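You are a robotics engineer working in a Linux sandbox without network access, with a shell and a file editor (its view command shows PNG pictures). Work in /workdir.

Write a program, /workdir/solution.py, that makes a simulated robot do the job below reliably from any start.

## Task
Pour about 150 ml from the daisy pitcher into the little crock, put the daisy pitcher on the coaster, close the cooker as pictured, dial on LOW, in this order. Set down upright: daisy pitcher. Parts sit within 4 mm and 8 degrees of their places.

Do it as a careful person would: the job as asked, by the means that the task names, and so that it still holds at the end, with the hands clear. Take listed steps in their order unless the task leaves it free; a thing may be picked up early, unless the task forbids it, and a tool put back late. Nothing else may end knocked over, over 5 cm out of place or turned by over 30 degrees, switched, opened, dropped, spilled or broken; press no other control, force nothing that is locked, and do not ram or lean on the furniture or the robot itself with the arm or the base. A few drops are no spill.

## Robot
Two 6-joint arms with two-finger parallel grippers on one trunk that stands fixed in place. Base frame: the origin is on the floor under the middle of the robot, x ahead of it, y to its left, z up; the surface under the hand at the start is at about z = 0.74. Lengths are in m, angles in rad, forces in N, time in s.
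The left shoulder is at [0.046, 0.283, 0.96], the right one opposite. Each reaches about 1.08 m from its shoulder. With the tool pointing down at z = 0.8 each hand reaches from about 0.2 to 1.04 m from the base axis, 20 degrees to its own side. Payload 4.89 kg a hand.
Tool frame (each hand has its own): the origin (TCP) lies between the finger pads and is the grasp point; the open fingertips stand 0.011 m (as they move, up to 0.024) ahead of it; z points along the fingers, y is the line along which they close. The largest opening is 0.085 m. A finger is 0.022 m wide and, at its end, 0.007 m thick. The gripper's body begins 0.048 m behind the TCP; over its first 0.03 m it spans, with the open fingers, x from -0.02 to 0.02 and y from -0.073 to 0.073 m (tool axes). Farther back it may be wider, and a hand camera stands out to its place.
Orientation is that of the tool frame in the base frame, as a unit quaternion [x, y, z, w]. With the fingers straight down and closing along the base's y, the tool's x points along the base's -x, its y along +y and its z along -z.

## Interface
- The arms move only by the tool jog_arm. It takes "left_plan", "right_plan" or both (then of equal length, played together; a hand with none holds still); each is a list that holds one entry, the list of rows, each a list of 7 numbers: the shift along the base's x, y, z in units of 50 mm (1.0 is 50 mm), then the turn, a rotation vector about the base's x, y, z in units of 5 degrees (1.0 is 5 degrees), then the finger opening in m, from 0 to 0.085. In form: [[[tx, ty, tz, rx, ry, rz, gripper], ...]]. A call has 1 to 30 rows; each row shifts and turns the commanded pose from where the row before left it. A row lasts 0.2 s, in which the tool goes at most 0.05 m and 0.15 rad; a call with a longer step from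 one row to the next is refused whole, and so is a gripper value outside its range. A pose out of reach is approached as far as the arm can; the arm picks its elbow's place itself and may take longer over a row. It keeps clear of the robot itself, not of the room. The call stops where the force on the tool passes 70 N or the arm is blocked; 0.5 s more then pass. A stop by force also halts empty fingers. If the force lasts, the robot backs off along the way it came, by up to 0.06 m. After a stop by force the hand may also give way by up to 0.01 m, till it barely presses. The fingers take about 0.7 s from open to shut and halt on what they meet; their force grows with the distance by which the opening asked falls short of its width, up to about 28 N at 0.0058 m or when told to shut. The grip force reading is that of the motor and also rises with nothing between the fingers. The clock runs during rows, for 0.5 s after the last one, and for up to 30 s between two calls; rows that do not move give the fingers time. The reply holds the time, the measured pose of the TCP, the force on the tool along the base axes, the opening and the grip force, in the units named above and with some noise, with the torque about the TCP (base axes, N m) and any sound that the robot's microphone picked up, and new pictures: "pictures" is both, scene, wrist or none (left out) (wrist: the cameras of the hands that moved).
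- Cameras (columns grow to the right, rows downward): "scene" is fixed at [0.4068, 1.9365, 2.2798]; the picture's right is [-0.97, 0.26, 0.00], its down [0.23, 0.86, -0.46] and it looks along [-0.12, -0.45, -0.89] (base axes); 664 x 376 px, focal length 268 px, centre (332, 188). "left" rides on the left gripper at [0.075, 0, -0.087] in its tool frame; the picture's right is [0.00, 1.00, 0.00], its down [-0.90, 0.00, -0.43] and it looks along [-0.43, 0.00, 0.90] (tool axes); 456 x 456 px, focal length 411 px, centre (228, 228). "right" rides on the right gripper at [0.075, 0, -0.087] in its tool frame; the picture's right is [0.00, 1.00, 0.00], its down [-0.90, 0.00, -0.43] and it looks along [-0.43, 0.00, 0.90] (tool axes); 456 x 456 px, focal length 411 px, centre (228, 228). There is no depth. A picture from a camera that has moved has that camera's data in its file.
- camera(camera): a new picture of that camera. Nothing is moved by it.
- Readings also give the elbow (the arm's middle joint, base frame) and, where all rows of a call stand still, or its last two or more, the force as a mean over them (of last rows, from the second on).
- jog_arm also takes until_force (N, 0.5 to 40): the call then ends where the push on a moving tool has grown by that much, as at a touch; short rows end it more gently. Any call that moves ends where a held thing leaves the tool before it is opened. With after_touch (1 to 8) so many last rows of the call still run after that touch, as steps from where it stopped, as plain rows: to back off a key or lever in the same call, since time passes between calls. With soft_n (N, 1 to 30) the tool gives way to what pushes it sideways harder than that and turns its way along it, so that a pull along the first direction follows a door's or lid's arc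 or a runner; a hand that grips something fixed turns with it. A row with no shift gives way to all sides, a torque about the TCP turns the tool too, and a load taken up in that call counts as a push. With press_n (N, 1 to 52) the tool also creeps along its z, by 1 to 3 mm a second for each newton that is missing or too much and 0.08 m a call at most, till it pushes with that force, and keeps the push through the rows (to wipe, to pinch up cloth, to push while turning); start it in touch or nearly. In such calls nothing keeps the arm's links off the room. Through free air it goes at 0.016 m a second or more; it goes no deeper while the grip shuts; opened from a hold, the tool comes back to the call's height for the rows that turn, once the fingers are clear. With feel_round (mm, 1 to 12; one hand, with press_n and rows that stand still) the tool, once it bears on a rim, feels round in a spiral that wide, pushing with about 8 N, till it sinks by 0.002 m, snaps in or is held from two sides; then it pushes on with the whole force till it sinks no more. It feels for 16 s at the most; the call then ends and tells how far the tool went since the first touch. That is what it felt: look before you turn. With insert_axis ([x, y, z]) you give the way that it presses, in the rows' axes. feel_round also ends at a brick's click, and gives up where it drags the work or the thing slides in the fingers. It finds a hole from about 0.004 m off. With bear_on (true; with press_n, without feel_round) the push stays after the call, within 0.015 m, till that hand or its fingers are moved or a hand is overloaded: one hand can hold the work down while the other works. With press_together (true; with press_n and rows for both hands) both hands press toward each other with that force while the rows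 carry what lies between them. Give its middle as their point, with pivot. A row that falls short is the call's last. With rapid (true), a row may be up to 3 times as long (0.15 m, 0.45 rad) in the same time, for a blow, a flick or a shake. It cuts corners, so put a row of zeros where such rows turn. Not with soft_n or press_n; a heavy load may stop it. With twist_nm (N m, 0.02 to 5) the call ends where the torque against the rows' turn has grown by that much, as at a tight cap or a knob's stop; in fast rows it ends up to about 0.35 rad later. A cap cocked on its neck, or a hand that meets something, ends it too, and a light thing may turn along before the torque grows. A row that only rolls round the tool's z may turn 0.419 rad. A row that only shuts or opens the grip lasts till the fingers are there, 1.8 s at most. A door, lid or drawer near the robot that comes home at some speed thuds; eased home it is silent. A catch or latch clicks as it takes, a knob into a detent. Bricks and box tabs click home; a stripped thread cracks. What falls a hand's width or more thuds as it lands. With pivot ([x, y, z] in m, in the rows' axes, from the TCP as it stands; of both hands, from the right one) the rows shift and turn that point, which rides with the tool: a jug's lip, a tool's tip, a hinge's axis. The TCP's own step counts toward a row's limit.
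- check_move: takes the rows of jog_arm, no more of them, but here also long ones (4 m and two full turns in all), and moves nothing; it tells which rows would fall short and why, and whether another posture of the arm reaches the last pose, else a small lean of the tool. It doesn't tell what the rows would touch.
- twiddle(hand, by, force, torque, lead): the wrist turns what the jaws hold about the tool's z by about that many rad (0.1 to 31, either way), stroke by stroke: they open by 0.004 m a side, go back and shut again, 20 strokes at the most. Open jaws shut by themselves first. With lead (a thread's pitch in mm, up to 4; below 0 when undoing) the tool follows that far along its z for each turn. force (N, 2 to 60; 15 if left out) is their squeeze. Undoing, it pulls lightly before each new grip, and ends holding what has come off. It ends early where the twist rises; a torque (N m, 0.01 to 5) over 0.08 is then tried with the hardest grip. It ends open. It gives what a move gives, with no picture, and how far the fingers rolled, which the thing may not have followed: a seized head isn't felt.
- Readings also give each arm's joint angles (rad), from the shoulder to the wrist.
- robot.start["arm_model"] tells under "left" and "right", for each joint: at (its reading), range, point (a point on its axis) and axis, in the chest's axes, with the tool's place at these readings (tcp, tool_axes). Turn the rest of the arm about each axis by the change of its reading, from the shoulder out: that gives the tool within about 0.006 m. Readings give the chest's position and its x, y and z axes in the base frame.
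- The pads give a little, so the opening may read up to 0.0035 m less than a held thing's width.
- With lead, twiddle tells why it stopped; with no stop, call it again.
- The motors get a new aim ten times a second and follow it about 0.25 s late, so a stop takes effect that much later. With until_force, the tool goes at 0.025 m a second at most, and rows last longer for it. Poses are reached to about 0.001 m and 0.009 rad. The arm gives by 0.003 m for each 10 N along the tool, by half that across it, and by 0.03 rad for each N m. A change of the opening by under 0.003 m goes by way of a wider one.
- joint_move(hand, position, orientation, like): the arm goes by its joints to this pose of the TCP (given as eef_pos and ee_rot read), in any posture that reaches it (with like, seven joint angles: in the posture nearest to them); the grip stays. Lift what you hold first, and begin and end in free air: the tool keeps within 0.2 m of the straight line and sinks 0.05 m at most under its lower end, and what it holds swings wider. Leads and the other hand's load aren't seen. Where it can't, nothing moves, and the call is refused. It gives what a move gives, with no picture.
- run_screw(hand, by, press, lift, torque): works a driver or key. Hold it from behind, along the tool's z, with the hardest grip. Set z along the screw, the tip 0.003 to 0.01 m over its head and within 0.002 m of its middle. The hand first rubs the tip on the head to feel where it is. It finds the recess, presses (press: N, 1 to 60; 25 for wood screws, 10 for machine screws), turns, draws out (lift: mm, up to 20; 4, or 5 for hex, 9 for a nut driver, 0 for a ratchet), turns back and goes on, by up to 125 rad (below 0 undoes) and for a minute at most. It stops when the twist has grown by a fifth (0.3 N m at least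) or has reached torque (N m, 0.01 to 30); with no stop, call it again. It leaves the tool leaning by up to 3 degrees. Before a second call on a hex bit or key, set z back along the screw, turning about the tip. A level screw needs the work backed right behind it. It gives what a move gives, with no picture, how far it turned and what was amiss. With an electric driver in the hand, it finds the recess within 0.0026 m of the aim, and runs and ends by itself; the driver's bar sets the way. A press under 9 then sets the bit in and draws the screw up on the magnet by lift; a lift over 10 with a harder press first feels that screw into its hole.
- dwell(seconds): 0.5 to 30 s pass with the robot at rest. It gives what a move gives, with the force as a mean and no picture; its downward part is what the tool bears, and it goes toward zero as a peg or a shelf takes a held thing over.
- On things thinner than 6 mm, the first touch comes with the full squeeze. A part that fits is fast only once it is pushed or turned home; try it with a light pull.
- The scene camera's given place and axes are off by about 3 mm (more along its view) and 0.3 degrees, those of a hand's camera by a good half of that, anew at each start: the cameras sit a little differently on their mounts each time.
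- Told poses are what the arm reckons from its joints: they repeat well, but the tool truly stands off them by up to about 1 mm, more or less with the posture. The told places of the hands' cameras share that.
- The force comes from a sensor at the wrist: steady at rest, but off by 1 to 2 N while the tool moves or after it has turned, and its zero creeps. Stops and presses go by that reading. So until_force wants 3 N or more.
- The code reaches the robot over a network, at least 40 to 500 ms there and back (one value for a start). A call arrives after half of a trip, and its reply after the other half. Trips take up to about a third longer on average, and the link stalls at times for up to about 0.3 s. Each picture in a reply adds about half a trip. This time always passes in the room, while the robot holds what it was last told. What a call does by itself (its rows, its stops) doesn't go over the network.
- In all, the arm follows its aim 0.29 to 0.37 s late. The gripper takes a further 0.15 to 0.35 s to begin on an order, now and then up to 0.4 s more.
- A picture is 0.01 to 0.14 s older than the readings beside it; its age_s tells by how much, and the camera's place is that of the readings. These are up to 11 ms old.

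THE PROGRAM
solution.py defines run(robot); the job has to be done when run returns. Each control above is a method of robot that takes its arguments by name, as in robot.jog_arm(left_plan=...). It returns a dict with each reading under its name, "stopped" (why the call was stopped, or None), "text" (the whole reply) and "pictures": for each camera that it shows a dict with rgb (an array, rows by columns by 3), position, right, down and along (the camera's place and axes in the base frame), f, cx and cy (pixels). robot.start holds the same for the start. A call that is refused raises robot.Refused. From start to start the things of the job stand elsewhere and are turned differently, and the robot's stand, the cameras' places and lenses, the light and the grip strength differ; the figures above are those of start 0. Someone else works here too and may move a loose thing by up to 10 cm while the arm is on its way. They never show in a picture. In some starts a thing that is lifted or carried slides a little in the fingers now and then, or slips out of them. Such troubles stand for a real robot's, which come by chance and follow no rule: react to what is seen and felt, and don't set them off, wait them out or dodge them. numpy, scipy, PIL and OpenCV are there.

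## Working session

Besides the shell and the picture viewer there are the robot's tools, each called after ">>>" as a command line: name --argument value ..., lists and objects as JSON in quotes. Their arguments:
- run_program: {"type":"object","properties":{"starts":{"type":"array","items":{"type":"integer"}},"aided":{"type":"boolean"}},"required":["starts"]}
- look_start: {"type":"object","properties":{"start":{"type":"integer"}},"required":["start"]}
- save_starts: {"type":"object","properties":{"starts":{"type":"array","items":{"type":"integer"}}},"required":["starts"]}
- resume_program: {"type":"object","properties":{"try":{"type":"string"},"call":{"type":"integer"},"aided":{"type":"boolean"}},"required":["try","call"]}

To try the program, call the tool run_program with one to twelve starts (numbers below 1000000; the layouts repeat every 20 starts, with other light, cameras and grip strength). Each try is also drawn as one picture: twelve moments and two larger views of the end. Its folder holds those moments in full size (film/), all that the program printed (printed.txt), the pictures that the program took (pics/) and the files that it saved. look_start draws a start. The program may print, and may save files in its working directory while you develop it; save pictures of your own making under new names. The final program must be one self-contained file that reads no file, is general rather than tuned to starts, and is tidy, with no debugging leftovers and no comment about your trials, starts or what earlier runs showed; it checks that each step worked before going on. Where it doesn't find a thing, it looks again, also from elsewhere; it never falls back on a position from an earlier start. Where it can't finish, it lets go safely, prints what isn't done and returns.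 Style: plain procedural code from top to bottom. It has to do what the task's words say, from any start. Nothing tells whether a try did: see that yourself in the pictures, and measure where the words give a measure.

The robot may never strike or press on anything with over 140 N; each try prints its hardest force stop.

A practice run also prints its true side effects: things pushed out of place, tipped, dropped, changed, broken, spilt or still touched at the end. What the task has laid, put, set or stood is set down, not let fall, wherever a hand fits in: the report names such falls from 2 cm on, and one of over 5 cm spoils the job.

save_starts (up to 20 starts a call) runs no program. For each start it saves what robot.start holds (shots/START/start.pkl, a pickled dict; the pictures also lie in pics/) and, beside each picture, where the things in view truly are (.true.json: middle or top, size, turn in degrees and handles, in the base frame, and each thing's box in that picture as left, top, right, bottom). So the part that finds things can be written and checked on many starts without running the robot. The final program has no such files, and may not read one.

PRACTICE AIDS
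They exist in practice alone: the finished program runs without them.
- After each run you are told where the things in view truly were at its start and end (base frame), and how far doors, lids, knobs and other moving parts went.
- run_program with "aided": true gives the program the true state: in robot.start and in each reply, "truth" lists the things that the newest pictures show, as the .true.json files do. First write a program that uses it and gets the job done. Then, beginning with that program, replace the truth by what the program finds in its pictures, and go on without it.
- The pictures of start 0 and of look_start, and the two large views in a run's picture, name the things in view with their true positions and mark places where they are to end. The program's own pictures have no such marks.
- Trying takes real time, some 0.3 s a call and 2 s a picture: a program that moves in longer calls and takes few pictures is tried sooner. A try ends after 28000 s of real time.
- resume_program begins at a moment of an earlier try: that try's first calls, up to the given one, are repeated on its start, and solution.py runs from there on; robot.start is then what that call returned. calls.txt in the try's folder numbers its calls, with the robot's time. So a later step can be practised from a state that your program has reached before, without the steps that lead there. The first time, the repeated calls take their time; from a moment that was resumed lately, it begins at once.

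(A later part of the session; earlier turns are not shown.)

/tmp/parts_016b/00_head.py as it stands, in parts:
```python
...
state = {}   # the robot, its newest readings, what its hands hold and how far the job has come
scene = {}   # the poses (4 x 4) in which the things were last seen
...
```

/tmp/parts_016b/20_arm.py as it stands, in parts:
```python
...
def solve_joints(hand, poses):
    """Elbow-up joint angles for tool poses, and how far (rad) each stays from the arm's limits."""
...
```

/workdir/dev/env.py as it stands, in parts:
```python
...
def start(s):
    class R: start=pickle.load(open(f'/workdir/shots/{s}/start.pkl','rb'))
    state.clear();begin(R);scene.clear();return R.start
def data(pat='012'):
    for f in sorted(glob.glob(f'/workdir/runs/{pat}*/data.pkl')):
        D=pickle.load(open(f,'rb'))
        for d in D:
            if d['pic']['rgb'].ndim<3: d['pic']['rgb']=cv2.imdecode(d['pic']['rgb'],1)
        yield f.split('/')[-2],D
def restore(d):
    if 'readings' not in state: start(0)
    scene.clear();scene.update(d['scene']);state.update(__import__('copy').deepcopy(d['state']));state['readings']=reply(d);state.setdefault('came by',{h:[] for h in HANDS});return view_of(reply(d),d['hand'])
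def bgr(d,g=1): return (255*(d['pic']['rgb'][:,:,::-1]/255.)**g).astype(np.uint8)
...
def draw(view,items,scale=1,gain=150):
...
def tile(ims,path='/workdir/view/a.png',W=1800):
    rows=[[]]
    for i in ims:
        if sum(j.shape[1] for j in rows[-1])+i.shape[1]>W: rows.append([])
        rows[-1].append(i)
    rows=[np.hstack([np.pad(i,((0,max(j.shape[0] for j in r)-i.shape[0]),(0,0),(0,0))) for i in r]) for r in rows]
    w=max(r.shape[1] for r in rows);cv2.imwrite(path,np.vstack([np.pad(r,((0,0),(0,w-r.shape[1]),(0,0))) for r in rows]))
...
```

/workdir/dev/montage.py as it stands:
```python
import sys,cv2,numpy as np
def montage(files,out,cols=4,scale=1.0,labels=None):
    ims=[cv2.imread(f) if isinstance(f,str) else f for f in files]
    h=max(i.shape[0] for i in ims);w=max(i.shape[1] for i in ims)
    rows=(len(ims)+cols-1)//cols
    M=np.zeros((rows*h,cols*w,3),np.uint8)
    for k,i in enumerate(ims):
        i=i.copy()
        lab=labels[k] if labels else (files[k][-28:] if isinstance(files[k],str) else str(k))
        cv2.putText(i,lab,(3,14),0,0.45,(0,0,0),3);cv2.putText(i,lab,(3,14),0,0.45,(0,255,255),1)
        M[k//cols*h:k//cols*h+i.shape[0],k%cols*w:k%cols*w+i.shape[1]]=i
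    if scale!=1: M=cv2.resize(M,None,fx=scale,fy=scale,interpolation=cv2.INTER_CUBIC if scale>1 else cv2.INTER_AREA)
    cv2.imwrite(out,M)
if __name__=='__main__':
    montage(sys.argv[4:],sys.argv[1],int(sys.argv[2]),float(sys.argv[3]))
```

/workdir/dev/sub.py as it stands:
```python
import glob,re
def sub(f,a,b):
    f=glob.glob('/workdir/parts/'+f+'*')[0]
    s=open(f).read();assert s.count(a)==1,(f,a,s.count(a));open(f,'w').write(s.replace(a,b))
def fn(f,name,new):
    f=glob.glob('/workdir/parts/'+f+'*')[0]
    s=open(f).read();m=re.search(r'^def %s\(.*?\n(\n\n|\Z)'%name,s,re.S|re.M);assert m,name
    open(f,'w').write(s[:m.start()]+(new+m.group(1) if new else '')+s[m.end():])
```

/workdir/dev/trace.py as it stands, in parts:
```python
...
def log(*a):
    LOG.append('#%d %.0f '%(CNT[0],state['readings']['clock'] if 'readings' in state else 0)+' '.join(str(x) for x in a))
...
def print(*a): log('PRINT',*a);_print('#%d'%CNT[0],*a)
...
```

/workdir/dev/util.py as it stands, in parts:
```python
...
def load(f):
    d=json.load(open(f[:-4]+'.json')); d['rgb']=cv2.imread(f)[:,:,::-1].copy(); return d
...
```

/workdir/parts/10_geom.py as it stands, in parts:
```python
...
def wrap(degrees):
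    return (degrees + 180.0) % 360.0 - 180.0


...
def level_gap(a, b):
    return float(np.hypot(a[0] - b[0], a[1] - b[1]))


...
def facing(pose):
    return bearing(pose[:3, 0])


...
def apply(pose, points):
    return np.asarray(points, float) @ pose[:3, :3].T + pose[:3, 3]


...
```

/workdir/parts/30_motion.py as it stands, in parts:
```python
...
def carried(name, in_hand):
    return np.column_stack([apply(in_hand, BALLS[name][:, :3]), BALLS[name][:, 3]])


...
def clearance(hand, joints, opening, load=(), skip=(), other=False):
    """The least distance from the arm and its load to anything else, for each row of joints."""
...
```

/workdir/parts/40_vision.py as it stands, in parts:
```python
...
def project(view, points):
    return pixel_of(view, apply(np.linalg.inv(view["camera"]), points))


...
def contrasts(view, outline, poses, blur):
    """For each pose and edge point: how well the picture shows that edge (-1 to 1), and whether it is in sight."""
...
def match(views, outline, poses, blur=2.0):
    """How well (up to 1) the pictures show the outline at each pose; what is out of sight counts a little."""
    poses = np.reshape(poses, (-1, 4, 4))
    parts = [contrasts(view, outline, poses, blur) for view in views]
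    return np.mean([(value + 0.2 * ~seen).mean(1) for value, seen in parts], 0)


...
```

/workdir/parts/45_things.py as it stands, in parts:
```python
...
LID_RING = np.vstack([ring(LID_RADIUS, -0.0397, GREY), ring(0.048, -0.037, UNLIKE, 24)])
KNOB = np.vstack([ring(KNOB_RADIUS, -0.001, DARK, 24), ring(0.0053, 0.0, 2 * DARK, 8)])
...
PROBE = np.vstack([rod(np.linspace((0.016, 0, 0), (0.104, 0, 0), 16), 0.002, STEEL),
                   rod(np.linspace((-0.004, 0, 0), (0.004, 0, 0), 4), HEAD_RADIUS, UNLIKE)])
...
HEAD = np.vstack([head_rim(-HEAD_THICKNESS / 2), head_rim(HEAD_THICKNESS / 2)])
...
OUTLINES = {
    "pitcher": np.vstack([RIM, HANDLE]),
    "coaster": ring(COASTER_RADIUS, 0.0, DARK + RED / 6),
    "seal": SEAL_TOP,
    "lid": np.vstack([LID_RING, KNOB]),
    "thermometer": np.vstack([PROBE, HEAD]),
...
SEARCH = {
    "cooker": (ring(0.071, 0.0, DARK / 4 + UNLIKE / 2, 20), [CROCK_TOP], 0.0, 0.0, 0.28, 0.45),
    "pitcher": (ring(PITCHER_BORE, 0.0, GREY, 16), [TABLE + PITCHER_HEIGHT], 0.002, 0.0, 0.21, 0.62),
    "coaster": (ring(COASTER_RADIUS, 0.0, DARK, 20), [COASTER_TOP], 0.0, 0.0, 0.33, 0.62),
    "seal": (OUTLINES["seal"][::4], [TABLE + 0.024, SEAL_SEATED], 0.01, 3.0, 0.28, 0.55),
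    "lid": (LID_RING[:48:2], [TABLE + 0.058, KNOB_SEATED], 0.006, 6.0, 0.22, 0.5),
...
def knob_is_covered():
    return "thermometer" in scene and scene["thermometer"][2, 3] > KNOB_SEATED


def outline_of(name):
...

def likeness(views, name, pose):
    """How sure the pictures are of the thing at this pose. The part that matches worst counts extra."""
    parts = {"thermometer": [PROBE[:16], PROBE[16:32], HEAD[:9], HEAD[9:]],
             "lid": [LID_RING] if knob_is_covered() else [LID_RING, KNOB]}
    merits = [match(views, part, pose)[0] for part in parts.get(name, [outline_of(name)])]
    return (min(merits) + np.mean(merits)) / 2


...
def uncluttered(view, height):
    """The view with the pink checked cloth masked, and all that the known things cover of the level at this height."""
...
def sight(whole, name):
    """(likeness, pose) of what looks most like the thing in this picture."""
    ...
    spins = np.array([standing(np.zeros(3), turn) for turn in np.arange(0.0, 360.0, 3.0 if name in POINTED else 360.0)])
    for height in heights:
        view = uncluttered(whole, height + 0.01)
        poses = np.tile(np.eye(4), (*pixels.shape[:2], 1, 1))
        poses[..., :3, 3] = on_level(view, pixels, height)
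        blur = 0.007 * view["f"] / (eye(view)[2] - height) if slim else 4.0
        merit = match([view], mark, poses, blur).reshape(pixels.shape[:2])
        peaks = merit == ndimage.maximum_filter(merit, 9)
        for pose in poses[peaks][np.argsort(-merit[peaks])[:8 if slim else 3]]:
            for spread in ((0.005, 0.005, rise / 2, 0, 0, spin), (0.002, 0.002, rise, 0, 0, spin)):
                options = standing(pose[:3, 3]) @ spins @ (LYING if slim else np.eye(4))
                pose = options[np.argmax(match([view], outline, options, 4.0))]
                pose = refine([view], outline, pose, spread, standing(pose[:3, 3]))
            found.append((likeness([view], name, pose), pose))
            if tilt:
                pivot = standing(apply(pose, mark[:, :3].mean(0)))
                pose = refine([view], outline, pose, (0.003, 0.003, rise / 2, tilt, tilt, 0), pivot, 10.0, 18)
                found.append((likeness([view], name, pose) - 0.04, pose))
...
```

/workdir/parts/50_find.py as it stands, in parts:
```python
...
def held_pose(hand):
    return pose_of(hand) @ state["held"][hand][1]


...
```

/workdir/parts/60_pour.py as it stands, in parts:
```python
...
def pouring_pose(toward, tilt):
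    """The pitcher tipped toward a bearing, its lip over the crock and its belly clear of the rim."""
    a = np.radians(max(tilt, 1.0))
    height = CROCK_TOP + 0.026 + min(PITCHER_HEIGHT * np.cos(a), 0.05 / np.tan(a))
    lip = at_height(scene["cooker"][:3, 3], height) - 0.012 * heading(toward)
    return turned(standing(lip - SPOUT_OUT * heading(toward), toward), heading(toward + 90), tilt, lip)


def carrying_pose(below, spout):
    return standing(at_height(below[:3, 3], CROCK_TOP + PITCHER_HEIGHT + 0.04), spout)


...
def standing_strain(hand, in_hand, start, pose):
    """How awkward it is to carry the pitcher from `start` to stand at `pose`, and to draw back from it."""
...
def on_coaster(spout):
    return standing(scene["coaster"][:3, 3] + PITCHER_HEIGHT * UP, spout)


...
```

```bash
cd /workdir && grep -E '^#' runs/018_start121/log.txt | grep -E 'thermometer' | cut -c1-120 | head -30; for s in 126 130; do echo; grep -E '^#' runs/018_start$s/log.txt | grep -E 'pitcher|plan_|PRINT|trace_mouth|coaster' | cut -c1-140 | head -34; done
```

```text
#19 67 sight thermometer 0.46 [ 0.5102 -0.3941  0.76  ]  (1.0s)
#19 67 sight thermometer 0.44 [ 0.5078 -0.3926  0.76  ]  (1.0s)
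#19 67 sight thermometer 0.28 [ 0.4496 -0.1646  0.76  ]  (0.9s)
#19 67 sight thermometer 0.71 [ 0.5055 -0.3898  0.76  ]  (0.9s)
#21 76 sight thermometer 0.46 [ 0.5135 -0.3954  0.76  ]  (1.0s)
#23 80 sight thermometer 0.56 [ 0.5132 -0.3952  0.76  ]  (0.9s)
#127 355 sight thermometer 0.40 [ 0.5139 -0.3951  0.76  ]  (0.8s)
#129 360 sight thermometer 0.45 [ 0.5062 -0.3881  0.76  ]  (0.8s)
#131 364 sight thermometer 0.34 [ 0.5114 -0.3938  0.76  ]  (0.9s)
#134 374 sight thermometer 0.70 [ 0.5067 -0.3914  0.76  ]  (0.9s)
#137 386 sight thermometer 0.35 [ 0.6455 -0.4507  0.76  ]  (0.9s)
#140 397 sight thermometer 0.31 [ 0.9437 -0.2859  0.76  ]  (0.9s)
#144 414 sight thermometer 0.36 [0.3398 0.0265 0.76  ]  (0.9s)
#146 420 sight thermometer 0.32 [ 0.9732 -0.1875  0.76  ]  (0.9s)
#148 425 sight thermometer 0.36 [0.4446 0.2365 0.76  ]  (0.9s)
#150 431 sight thermometer 0.28 [0.6981 0.0652 0.76  ]  (0.8s)
#152 438 sight thermometer 0.42 [0.3835 0.4755 0.76  ]  (0.9s)
#154 443 sight thermometer 0.40 [0.3826 0.4522 0.76  ]  (0.9s)
#156 451 sight thermometer 0.36 [1.135  0.6864 0.76  ]  (0.9s)
#156 451 PRINT Trouble: the thermometer is nowhere to be seen.
#160 462 sight thermometer 0.57 [ 0.5132 -0.3959  0.76  ]  (0.9s)
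#162 467 locate_thermometer [ 0.5131 -0.3957  0.7665]  (2.0s)
#166 483 confirm thermometer True sup 0.68 d[ 1. -0.  0.]  (0.0s)
#177 508 check_hold thermometer sup [0.89, 0.93] d[ 0.7 -0.  -0.9] r[-0.3 -0.6  0.3]  (0.3s)

#8 21 sight pitcher 0.34 [ 0.8215 -0.2632  0.8606]  (0.6s)
#8 21 sight pitcher 0.28 [0.6454 0.1099 0.8566]  (0.6s)
#8 21 sight pitcher 0.90 [0.8787 0.1772 0.8611]  (0.6s)
#10 30 sight pitcher 0.96 [0.8787 0.178  0.8598]  (0.6s)
#10 30 sight coaster 0.40 [0.453  0.0119 0.746 ]  (0.5s)
#10 30 sight coaster 0.34 [ 0.5313 -0.3236  0.746 ]  (0.5s)
#10 30 sight coaster 0.86 [0.8336 0.301  0.746 ]  (0.5s)
#12 35 sight coaster 0.90 [0.8339 0.3024 0.746 ]  (0.5s)
#20 65 sight pitcher 0.96 [0.8788 0.178  0.8596]  (0.8s)
#20 65 plan_pouring_grip None (0.0s)
#20 65 plan_pouring_grip left z[ 0.3716  0.1654 -0.9135] (0.2s)
#20 65 plan_shift left z[ 0.  0. -1.] (1.0s)
#23 78 confirm pitcher True sup 0.83 d[-1.1  0.4  0. ]  (0.1s)
#32 101 check_hold pitcher sup [0.49] d[-1.4 -0.1  1.4] r[0.  0.  1.4]  (0.3s)
#32 101 trace_mouth d[-1.  -0.5 -1.5] r[ 0.4 -0.7 -1. ] (0.0s)
#32 101 inspect_pitcher 181 ml  (0.5s)
#38 113 sight pitcher 0.93 [0.8792 0.1787 0.8603]  (0.7s)
#38 113 plan_pouring_grip left z[ 0.3716  0.1654 -0.9135] (0.1s)
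#40 117 confirm pitcher True sup 0.93 d[-0.1 -0.4  0. ]  (0.1s)
#50 152 PRINT Trouble: the crock can't be reached.
#54 162 check_hold pitcher sup [0.81] d[-0.8 -0.   1.8] r[-0.1  0.   0.3]  (0.3s)
#54 162 trace_mouth d[ 0.   0.  -1.9] r[-0.   0.  -0.4] (0.0s)
#54 162 inspect_pitcher 181 ml  (0.4s)
#61 174 sight pitcher 0.93 [0.8791 0.1782 0.8604]  (0.7s)
#61 174 plan_pouring_grip left z[ 0.3716  0.1654 -0.9135] (0.1s)
#63 177 confirm pitcher True sup 0.93 d[-0.1 -0.3  0. ]  (0.0s)
#75 215 check_hold pitcher sup [0.81] d[-0.7  0.   1.4] r[ 0. -0. -0.]  (0.3s)
#75 215 trace_mouth d[-0.1 -0.1 -1.6] r[-0.  0.  0.] (0.0s)
#75 215 inspect_pitcher 179 ml  (0.4s)
#81 234 check_hold pitcher sup [0.78] d[-0.2  0.   0.1] r[ 0.1 -0.  -0.1]  (0.2s)
#81 234 trace_mouth d[-0.1 -0.  -0.1] r[-0.  0.  0.] (0.0s)
#81 234 inspect_pitcher 28 ml  (0.3s)
#81 234 tip_pitcher [83.  33.5 80.7] -> 29 (0.5s)
#82 236 PRINT Poured about 150 ml.

#10 26 sight pitcher 0.36 [ 0.7061 -0.244   0.8578]  (0.6s)
#10 26 sight pitcher 0.27 [0.6959 0.0235 0.86  ]  (0.6s)
#10 26 sight pitcher 0.91 [0.9231 0.0892 0.8607]  (0.6s)
#12 36 sight pitcher 0.96 [0.9229 0.0893 0.8604]  (0.6s)
#12 36 sight coaster 0.32 [ 0.7891 -0.0638  0.746 ]  (0.5s)
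#12 36 sight coaster 0.35 [ 0.5697 -0.4294  0.746 ]  (0.5s)
#12 36 sight coaster 0.85 [0.8694 0.1972 0.746 ]  (0.5s)
#14 41 sight coaster 0.89 [0.8701 0.198  0.746 ]  (0.5s)
#22 74 sight pitcher 0.95 [0.9228 0.0896 0.8606]  (0.8s)
#22 74 plan_pouring_grip None (0.0s)
#22 74 plan_pouring_grip right z[ 0.5878  0.     -0.809 ] (0.7s)
#22 74 plan_shift left z[-0.3304  0.0885 -0.9397] (1.4s)
#26 96 confirm pitcher True sup 0.94 d[0.4 0.2 0. ]  (0.1s)
#33 116 check_hold pitcher sup [0.71] d[-0.4 -0.2  1.8] r[ 0.1  0.  -0.3]  (0.3s)
#33 116 trace_mouth d[-0.3 -0.1 -1.9] r[0.  0.1 0.9] (0.0s)
#33 116 inspect_pitcher 179 ml  (0.4s)
#42 132 sight pitcher 0.96 [0.7235 0.1705 0.8603]  (0.7s)
#42 132 plan_pouring_grip right z[ 0.5878  0.     -0.809 ] (0.6s)
#46 150 confirm pitcher True sup 0.97 d[-0.6 -0.6  0. ]  (0.0s)
#58 190 check_hold pitcher sup [0.85] d[-0.7 -0.1 -0.2] r[ 0.2  0.  -0.3]  (0.2s)
#58 190 trace_mouth d[-0.6  0.1 -0.3] r[-0.   0.4  0.4] (0.0s)
#58 190 inspect_pitcher 181 ml  (0.3s)
#64 211 check_hold pitcher sup [0.77] d[-6.8 -0.  -2.2] r[-0.1 -0.4  0.1]  (0.3s)
#64 211 trace_mouth d[-7.7  0.  -1.7] r[ -0.1 -10.1   0.1] (0.0s)
#64 211 inspect_pitcher 67 ml  (0.4s)
#64 211 tip_pitcher [-61.5  33.   80.5] -> 85 (0.5s)
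#69 229 check_hold pitcher sup [0.76] d[-0.9 -0.  -0.2] r[ 0. -0. -0.]  (0.2s)
#69 229 trace_mouth d[-1.   0.1 -0.1] r[-0.  -1.5  0. ] (0.0s)
#69 229 inspect_pitcher 25 ml  (0.3s)
#69 229 tip_pitcher [-61.5  58.7  80.5] -> 37 (0.4s)
#70 231 PRINT Poured about 143 ml.
#70 231 PRINT Trouble: the coaster can't be reached.
#74 239 check_hold pitcher sup [0.72] d[0. 0. 0.] r[-0.5  0.   1.1]  (0.2s)
#74 239 trace_mouth d[-0. -0.  0.] r[-0.  -0.3 -0.3] (0.0s)
```

```bash
cd /workdir && export OMP_NUM_THREADS=1 OPENBLAS_NUM_THREADS=1 && cat > dev/t1.py <<'EOF'
exec(open('/workdir/dev/env.py').read())
import re
out=[]
for pat in ('014','015','016','017','018'):
  for n,D in data(pat):
    L=open(f'/workdir/runs/{n}/log.txt').read()
    for d in D:
        if 'find>look_at' not in d['label']: continue
        m=re.search(r'\n#%d \d+ sight (\w+)'%d['n'],L)
        if m and m.group(1)=='thermometer': out.append((n,d))
pickle.dump(out,open('/workdir/view/therms.pkl','wb'))
ims=[]
for n,d in out:
    if not n.endswith('121'): continue
    v=restore(d);m,p=sight(v,'thermometer')
    print(d['n'],round(m,2),[round(float(match([v],o,p)[0]),2) for o in (PROBE[:16], PROBE[16:32], HEAD[:9], HEAD[9:])])
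    ims.append(draw(v,[(OUTLINES['thermometer'],p)],2)[216:696,216:696])
tile(ims,W=1500)
for run,k in (('018_start126',48),('018_start126',81),('018_start130',69)):
    D=next(data(run))[1]
    d=[d for d in D if d['n']<=k+2][-1];restore(d);h,=state['held'];g=state['held'][h][1];s=carrying_pose(held_pose(h),facing(held_pose(h)))
    print(run,d['n'],d['label'],facing(s))
    if k<50:
        for t in range(40,130,4):
            tip=[pouring_pose(t, tilt) @ np.linalg.inv(g) for tilt in (0, 25, 45, 60, 72, 86)];q,sp=solve_joints(h,tip)
            print('%d:%.2f/%.3f'%(t,sp.min(),clearance(h,q,.057,carried('pitcher',g)).min()),end=' ')
        print()
    else:
        print([(t,round(float(standing_strain(h,g,s,on_coaster(t))),1)) for t in range(-180,180,4) if np.isfinite(standing_strain(h,g,s,on_coaster(t)))], solve_joints(h,s@np.linalg.inv(g)))
EOF
python3 dev/t1.py
```

```text
21 0.46 [0.83, 0.78, 0.27, 0.72]
23 0.56 [0.83, 0.79, 0.42, 0.74]
127 0.4 [0.81, 0.75, 0.18, 0.73]
131 0.34 [0.8, 0.75, 0.87, 0.06]
137 0.35 [0.22, 0.15, 0.92, 0.66]
154 0.4 [0.6, 0.24, 0.56, 0.8]
160 0.57 [0.78, 0.88, 0.42, 0.81]
018_start126 48 pour>watch>look_at 83.4840781327128Traceback (most recent call last):
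  File "/workdir/dev/t1.py", line 25, in <module>
    tip=[pouring_pose(t, tilt) @ np.linalg.inv(g) for tilt in (0, 25, 45, 60, 72, 86)];q,sp=solve_joints(h,tip)
         ~~~~~~~~~~~~^^^^^^^^^
  File "/workdir/parts/60_pour.py", line 74, in pouring_pose
    lip = at_height(scene["cooker"][:3, 3], height) - 0.012 * heading(toward)
                    ~~~~~^^^^^^^^^^
KeyError: 'cooker'
```

View /workdir/view/a.png

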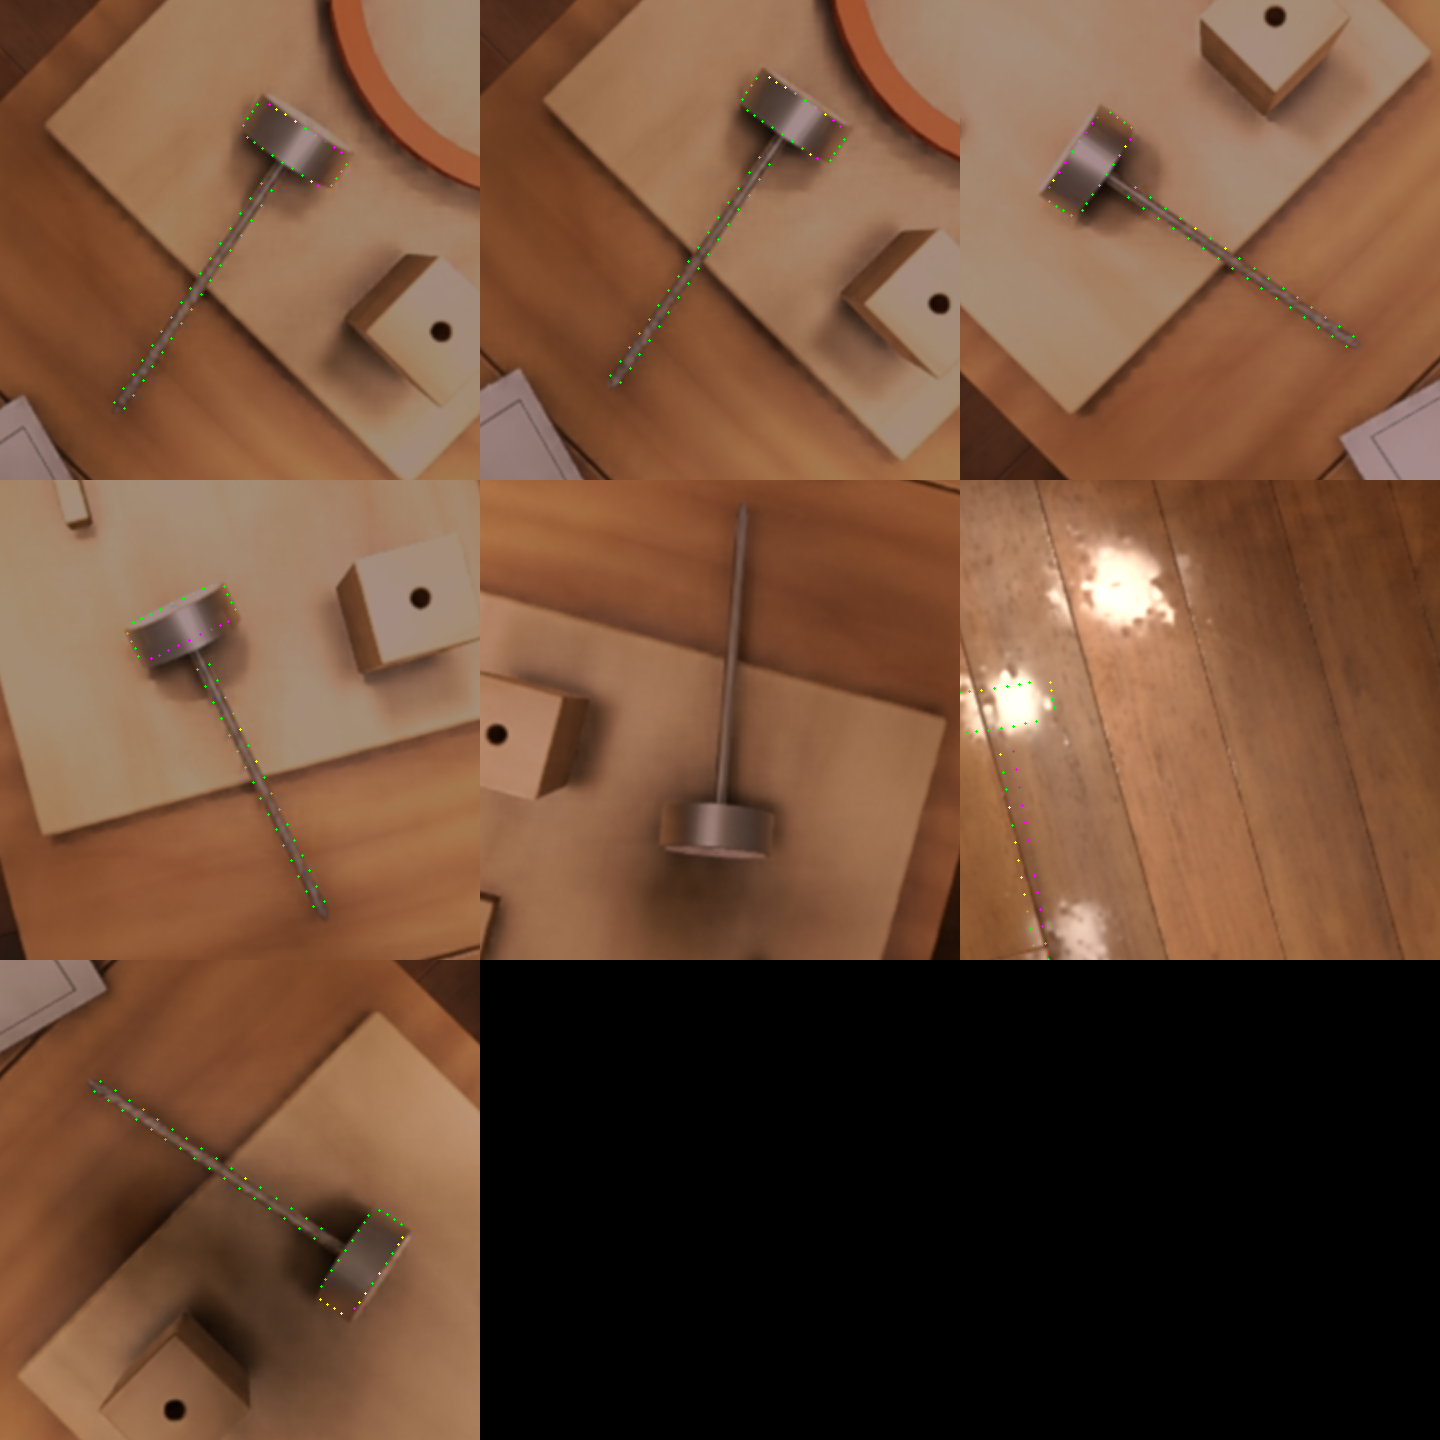

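```bash
cd /workdir && export OMP_NUM_THREADS=1 OPENBLAS_NUM_THREADS=1 && cat > dev/t1.py <<'EOF'
exec(open('/workdir/dev/env.py').read())
T=pickle.load(open('/workdir/view/therms.pkl','rb'))
n,d=[(n,d) for n,d in T if n.endswith('121') and d['n']==137][0]
whole=restore(d);mark=SEARCH['thermometer'][0];height=.76
view = uncluttered(whole, height + 0.01)
tile([draw(view,[]),bgr(d)])
print(view['colours'][275:290:3,215:260:5].round(2)[2])
for run,k in (('018_start126',48),('018_start126',81),('018_start130',69)):
    D=next(data(run))[1]
    d=[d for d in D if d['n']<=k+2][-1];restore(d);h,=state['held'];g=state['held'][h][1];s=carrying_pose(held_pose(h),facing(held_pose(h)))
    scene['cooker']=[d for d in D if d['n']>k+2][0]['scene']['cooker']
    print(run,d['n'],d['label'],facing(s),solve_joints(h,s@np.linalg.inv(g)))
    if k<50:
        for t in range(60,130,4):
            tip=[pouring_pose(t, tilt) @ np.linalg.inv(g) for tilt in (0, 25, 45, 60, 72, 86)];q,sp=solve_joints(h,tip)
            print('%d:%.2f/%.3f'%(t,sp.min(),clearance(h,q,.057,carried('pitcher',g)).min()),end=' ')
        print()
    else:
        for t in range(-180,180,5):
            q,sp=solve_joints(h,[on_coaster(t)@np.linalg.inv(g),carrying_pose(on_coaster(t),t)@np.linalg.inv(g)])
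            if sp.min()>-.02: print('%d:%.2f/%.3f/%.1f'%(t,sp.min(),clearance(h,q,.085).min(),standing_strain(h,g,s,on_coaster(t))),end=' ')
        print()
EOF
python3 dev/t1.py; python3 -c "
import pickle;s=pickle.load(open('/workdir/shots/0/start.pkl','rb'));print(s['arm_model']['left']['range'])"
```

```text
[[0.59 0.65 0.84 1.  ]
 [0.86 1.02 1.41 1.  ]
 [0.92 1.09 1.51 1.  ]
 [0.67 0.75 0.99 1.  ]
 [0.55 0.61 0.79 1.  ]
 [0.48 0.53 0.67 1.  ]
 [0.43 0.46 0.56 1.  ]
 [0.5  0.49 0.52 1.  ]
 [0.54 0.51 0.51 1.  ]]
018_start126 48 pour>watch>look_at 83.4840781327128 (array([[ 0.4509,  1.127 ,  0.2072,  1.0377,  1.8712, -0.7695]]), array([-0.0428]))
60:0.36/0.003 64:0.34/0.006 68:0.29/0.011 72:0.25/0.014 76:0.21/0.014 80:0.16/0.014 84:0.04/0.014 88:-0.15/0.014 92:-0.25/0.014 96:-0.25/0.014 100:-0.25/0.014 104:-0.25/0.012 108:-0.25/0.011 112:-0.25/0.009 116:-0.25/0.008 120:-0.25/0.007 124:-0.25/0.007 128:-0.25/0.006 
018_start126 81 pour>tip_pitcher>measure_milk>inspect_pitcher 83.19877888366521 (array([[ 0.4504,  1.112 ,  0.2334,  1.0507,  1.873 , -0.7755]]), array([-0.0166]))
-175:-0.01/0.080/inf -170:0.09/0.080/inf -165:0.17/0.080/inf -160:0.25/0.080/inf -155:0.32/0.080/inf -150:0.38/0.080/inf -145:0.45/0.080/inf -140:0.51/0.080/inf -135:0.57/0.080/inf -130:0.62/0.080/inf -125:0.68/0.080/inf -120:0.73/0.080/inf -115:0.78/0.080/inf -110:0.80/0.080/inf -105:0.80/0.080/inf -100:0.80/0.080/inf -95:0.81/0.080/inf -90:0.82/0.080/inf -85:0.83/0.080/inf -80:0.85/0.080/inf -75:0.82/0.080/inf -70:0.72/0.080/inf -65:0.63/0.080/inf -60:0.53/0.080/inf -55:0.44/0.080/inf -50:0.34/0.080/inf -45:0.25/0.080/inf -40:0.16/0.078/inf -35:0.06/0.074/inf -15:-0.02/0.066/inf -10:0.07/0.065/inf -5:0.16/0.065/inf 0:0.26/0.066/inf 5:0.35/0.068/inf 10:0.44/0.071/inf 15:0.54/0.074/inf 20:0.63/0.078/inf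 25:0.73/0.080/inf 30:0.83/0.079/inf 35:0.85/0.074/inf 40:0.84/0.070/inf 45:0.83/0.066/inf 50:0.80/0.063/inf 55:0.76/0.060/inf 60:0.71/0.059/inf 65:0.66/0.059/inf 70:0.60/0.060/inf 75:0.55/0.062/inf 80:0.49/0.064/inf 85:0.43/0.068/inf 90:0.36/0.072/inf 95:0.30/0.077/inf 100:0.23/0.080/inf 105:0.15/0.080/inf 110:0.07/0.077/inf 
018_start130 69 pour>tip_pitcher>measure_milk>inspect_pitcher -61.6907287891955 (array([[ 0.503 ,  0.898 ,  0.7297,  1.6197,  2.0294, -1.5525]]), array([0.4797]))

[[-2.96706, 2.96706], [-1.65806, 1.95477], [0.0, 0.0], [0.03491, 2.86234], [-1.15192, 4.76475], [-2.96706, 2.96706], [-3.05433, 3.05433]]
```

View /workdir/view/a.png

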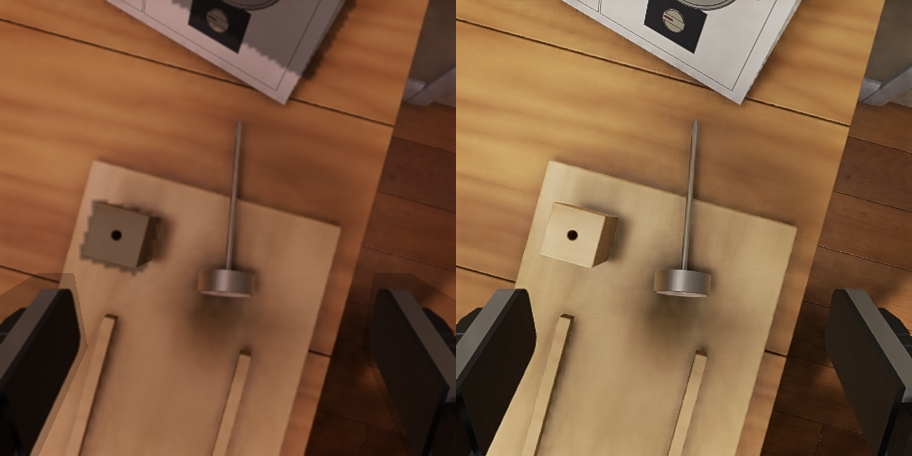

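```bash
cd /workdir && export OMP_NUM_THREADS=1 OPENBLAS_NUM_THREADS=1 && cat > dev/ttest.py <<'EOF'
exec(open('/workdir/dev/env.py').read())
from multiprocessing import Pool
cv2.setNumThreads(1)
def job(run):
  out=[]
  for n,D in data(run):
    P=[d['scene']['thermometer'] for d in D if 'thermometer' in d['scene']]
    if not P: continue
    T=P[0]
    for d in D:
        if not d['label'].endswith(('find>look_at','overview>look_at')) or 'leaflet' not in d['scene']: continue
        if 'fit_thermometer' in d['label'] and 'locate' not in d['label']: break
        if not('survey' in d['label'] or 'locate' in d['label']): continue
        full=[x for x in D if 'thermometer' in x['scene']][0]['scene']
        v=restore(d)
        if 'survey' in d['label']: scene.update(full)
        scene.pop('thermometer',0)
        vis=contrasts(uncluttered(v,.77),OUTLINES['thermometer'],T[None],2)[1].mean()
        m,p=sight(v,'thermometer');ok=level_gap(p[:3,3],T[:3,3])<.02 and abs(wrap(facing(p)-facing(T)))<15
        out.append((round(float(m),2),n[9:]+'#%d'%d['n'],ok,vis,round(1000*level_gap(p[:3,3],T[:3,3]))))
  return out
with Pool(2) as P: R=sum(P.map(job,[f.split('/')[-1] for f in sorted(glob.glob('/workdir/runs/%s*'%sys.argv[1]))],1),[])
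f=lambda L:' '.join('%.2f(%s)'%r[:2] for r in L)
t=sorted(r for r in R if r[2] and r[3]>.95);print('true',len(t),np.median([r[0] for r in t]),f(t[:12]))
print('missed',f(sorted(r for r in R if not r[2] and r[3]>.95)))
t=sorted(r for r in R if not r[2]);print('false',len(t),f(t[::-1][:12]))
EOF
time python3 dev/ttest.py '01[78]'
python3 - <<'EOF'
import sys;sys.path.insert(0,'dev')
from sub import *
fn('45','likeness','''def likeness(views, name, pose):
    """How sure the pictures are of the thing at this pose. The part that matches worst counts extra."""
    parts = {"thermometer": [(PROBE[:16], 2.0), (PROBE[16:32], 2.0), (HEAD[:9], 4.5), (HEAD[9:], 4.5)],
             "lid": [(LID_RING, 2.0)] + [(KNOB, 2.0)] * (not knob_is_covered())}
    merits = [match(views, part, pose, blur)[0] for part, blur in parts.get(name, [(outline_of(name), 2.0)])]
    return (min(merits) + np.mean(merits)) / 2
''')
sub('45','''        for pose in poses[peaks][np.argsort(-merit[peaks])[:8 if slim else 3]]:
''','''        places = poses[peaks][np.argsort(-merit[peaks])[:40 if slim else 3]]
        for pose in sorted(places, key=lambda place: -match([view], outline, place @ spins, 4.0).max())[:10]:
''')
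EOF
time python3 dev/ttest.py '01[78]'
```

```text
true 45 0.78 0.34(121#131) 0.40(121#127) 0.45(121#129) 0.46(121#21) 0.56(121#23) 0.56(126#185) 0.57(80#18) 0.62(126#18) 0.65(126#14) 0.70(121#134) 0.71(124#19) 0.71(78#14)
missed 0.35(121#137)
false 90 0.88(137#144) 0.81(126#206) 0.54(72#12) 0.42(121#152) 0.40(121#154) 0.39(71#12) 0.38(80#10) 0.37(69#12) 0.36(121#156) 0.36(121#148) 0.36(121#144) 0.35(126#10)
true 46 0.805 0.47(121#137) 0.51(121#131) 0.51(121#21) 0.56(121#127) 0.57(126#185) 0.58(80#18) 0.63(126#18) 0.64(121#129) 0.66(126#14) 0.69(121#23) 0.71(121#134) 0.71(74#122)
missed 
false 89 0.90(137#144) 0.82(126#206) 0.55(72#12) 0.47(121#152) 0.44(69#12) 0.43(123#10) 0.42(79#10) 0.42(71#12) 0.41(80#10) 0.40(95#10) 0.40(137#10) 0.40(128#11)
real	1m26.659s
user	2m38.816s
sys	0m7.835s

real	1m42.996s
user	3m10.669s
sys	0m8.483s
```

```bash
cd /workdir && export OMP_NUM_THREADS=1 OPENBLAS_NUM_THREADS=1 && cat > dev/t1.py <<'EOF'
exec(open('/workdir/dev/env.py').read())
ims=[]
for run,ks in (('017_start72',[12]),('018_start121',[21,131,137,152]),('018_start126',[185,18]),('017_start80',[18])):
    D=next(data(run))[1]
    for d in D:
        if d['n'] not in ks: continue
        v=restore(d)
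        if 'survey' in d['label']: scene.update([x for x in D if 'thermometer' in x['scene']][0]['scene']);scene.pop('thermometer')
        m,p=sight(v,'thermometer')
        print(run,d['n'],round(m,2),[round(float(match([v],o,p,b)[0]),2) for o,b in ((PROBE[:16],2), (PROBE[16:32],2), (HEAD[:9],4.5), (HEAD[9:],4.5))],p[:3,3])
        c=np.int32(2*project(v,apply(p,[.04,0,0])))+220
        ims.append(np.pad(draw(v,[(OUTLINES['thermometer'],p)],2),((220,220),(220,220),(0,0)))[c[1]-200:c[1]+200,c[0]-200:c[0]+200])
tile(ims,W=1600)
EOF
python3 dev/t1.py
```

```text
017_start72 12 0.55 [0.54, 0.38, 0.96, 0.95] [ 0.8011 -0.2076  0.76  ]
018_start121 21 0.51 [0.83, 0.78, 0.35, 0.69] [ 0.5135 -0.3954  0.76  ]
018_start121 131 0.51 [0.8, 0.75, 0.49, 0.41] [ 0.5114 -0.3938  0.76  ]
018_start121 137 0.47 [0.81, 0.83, 0.65, 0.3] [ 0.5113 -0.395   0.76  ]
018_start121 152 0.47 [0.35, 0.45, 0.79, 0.8] [0.6423 0.4362 0.76  ]
018_start126 18 0.63 [0.75, 0.56, 0.74, 0.78] [ 0.6869 -0.1629  0.76  ]
018_start126 185 0.57 [0.7, 0.45, 0.74, 0.89] [ 0.6826 -0.1612  0.76  ]
017_start80 18 0.58 [0.43, 0.87, 0.81, 0.84] [ 0.7373 -0.112   0.76  ]
```

View /workdir/view/a.png

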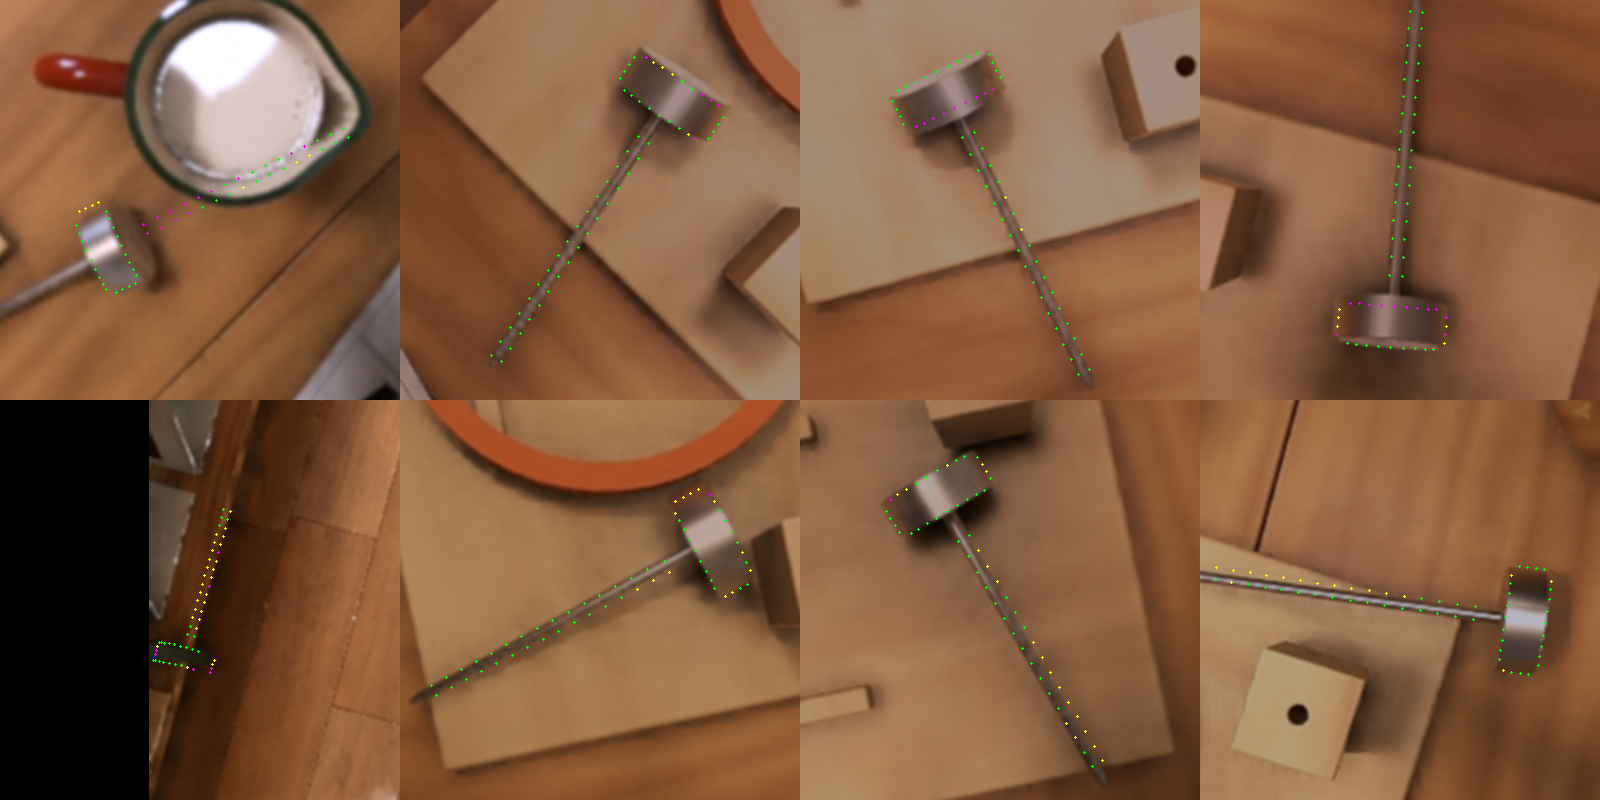

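```bash
cd /workdir && export OMP_NUM_THREADS=1 OPENBLAS_NUM_THREADS=1 && python3 - <<'EOF'
import sys;sys.path.insert(0,'dev')
from sub import *
sub('45','[(PROBE[:16], 2.0), (PROBE[16:32], 2.0), (HEAD[:9], 4.5), (HEAD[9:], 4.5)]','[(PROBE[:16], 2.7), (PROBE[16:32], 2.7), (HEAD, 4.5)]')
EOF
sed -i "s/if 'survey' in d\['label'\]: scene.update(full)/if 'survey' in d['label']: scene.update(full);scene.update({k:x['scene'][k] for x in D[::-1] for k in x['scene'] if k=='pitcher'})/" dev/ttest.py; python3 dev/ttest.py '01[4-8]'
```

```text
true 69 0.85 0.44(66#18) 0.55(121#129) 0.58(121#131) 0.60(121#137) 0.62(66#20) 0.64(121#134) 0.64(121#21) 0.64(126#185) 0.65(80#18) 0.67(121#127) 0.69(126#14) 0.70(126#18)
missed 0.23(60#187) 0.30(60#304) 0.31(60#207) 0.31(60#232) 0.31(60#268) 0.34(60#205) 0.34(60#242) 0.34(60#244) 0.34(60#278) 0.34(60#280) 0.37(61#244) 0.38(60#195) 0.38(60#248) 0.39(60#288) 0.40(60#185) 0.40(60#284) 0.42(61#185) 0.42(61#204) 0.42(61#282) 0.43(60#211) 0.43(60#219) 0.43(60#250) 0.43(60#254) 0.43(60#256) 0.43(60#286) 0.44(60#221) 0.44(60#292) 0.44(61#234) 0.44(61#272) 0.45(60#252) 0.45(61#240) 0.46(61#206) 0.46(61#210) 0.46(61#236) 0.46(61#274) 0.46(61#278) 0.48(60#217) 0.49(61#191) 0.49(61#212) 0.50(61#218) 0.50(61#250) 0.50(61#288) 0.53(60#266) 0.54(60#230) 0.56(60#302)
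false 263 0.92(137#144) 0.87(66#175) 0.87(126#206) 0.83(77#143) 0.58(61#294) 0.56(61#256) 0.56(61#226) 0.56(60#302) 0.56(60#213) 0.55(61#300) 0.55(61#260) 0.54(60#270)
```

```bash
cd /workdir && export OMP_NUM_THREADS=1 OPENBLAS_NUM_THREADS=1 && sed -i "s/^for run,ks in .*/for run,ks in (('016_start66',[18,20]),('015_start61',[294,256,300]),('015_start60',[302,213,270])):/" dev/t1.py && python3 dev/t1.py
```

```text
016_start66 18 0.44 [0.51, 0.29, 0.66, 0.83] [ 0.6859 -0.1634  0.76  ]
016_start66 20 0.62 [0.62, 0.54, 0.7, 0.85] [ 0.6864 -0.1636  0.76  ]
015_start61 256 0.56 [0.65, 0.87, 0.37, 0.51] [ 0.2053 -0.2132  0.76  ]
015_start61 294 0.58 [0.65, 0.86, 0.41, 0.54] [ 0.206  -0.2124  0.76  ]
015_start61 300 0.55 [0.47, 0.49, 0.83, 0.33] [ 0.5299 -0.0291  0.76  ]
015_start60 213 0.56 [0.45, 0.52, 0.25, 0.83] [0.5583 0.0593 0.76  ]
015_start60 270 0.54 [0.93, 0.42, 0.61, 0.31] [ 0.2885 -0.0095  0.76  ]
015_start60 302 0.56 [0.65, 0.61, 0.48, 0.56] [0.8383 0.0425 0.76  ]
```

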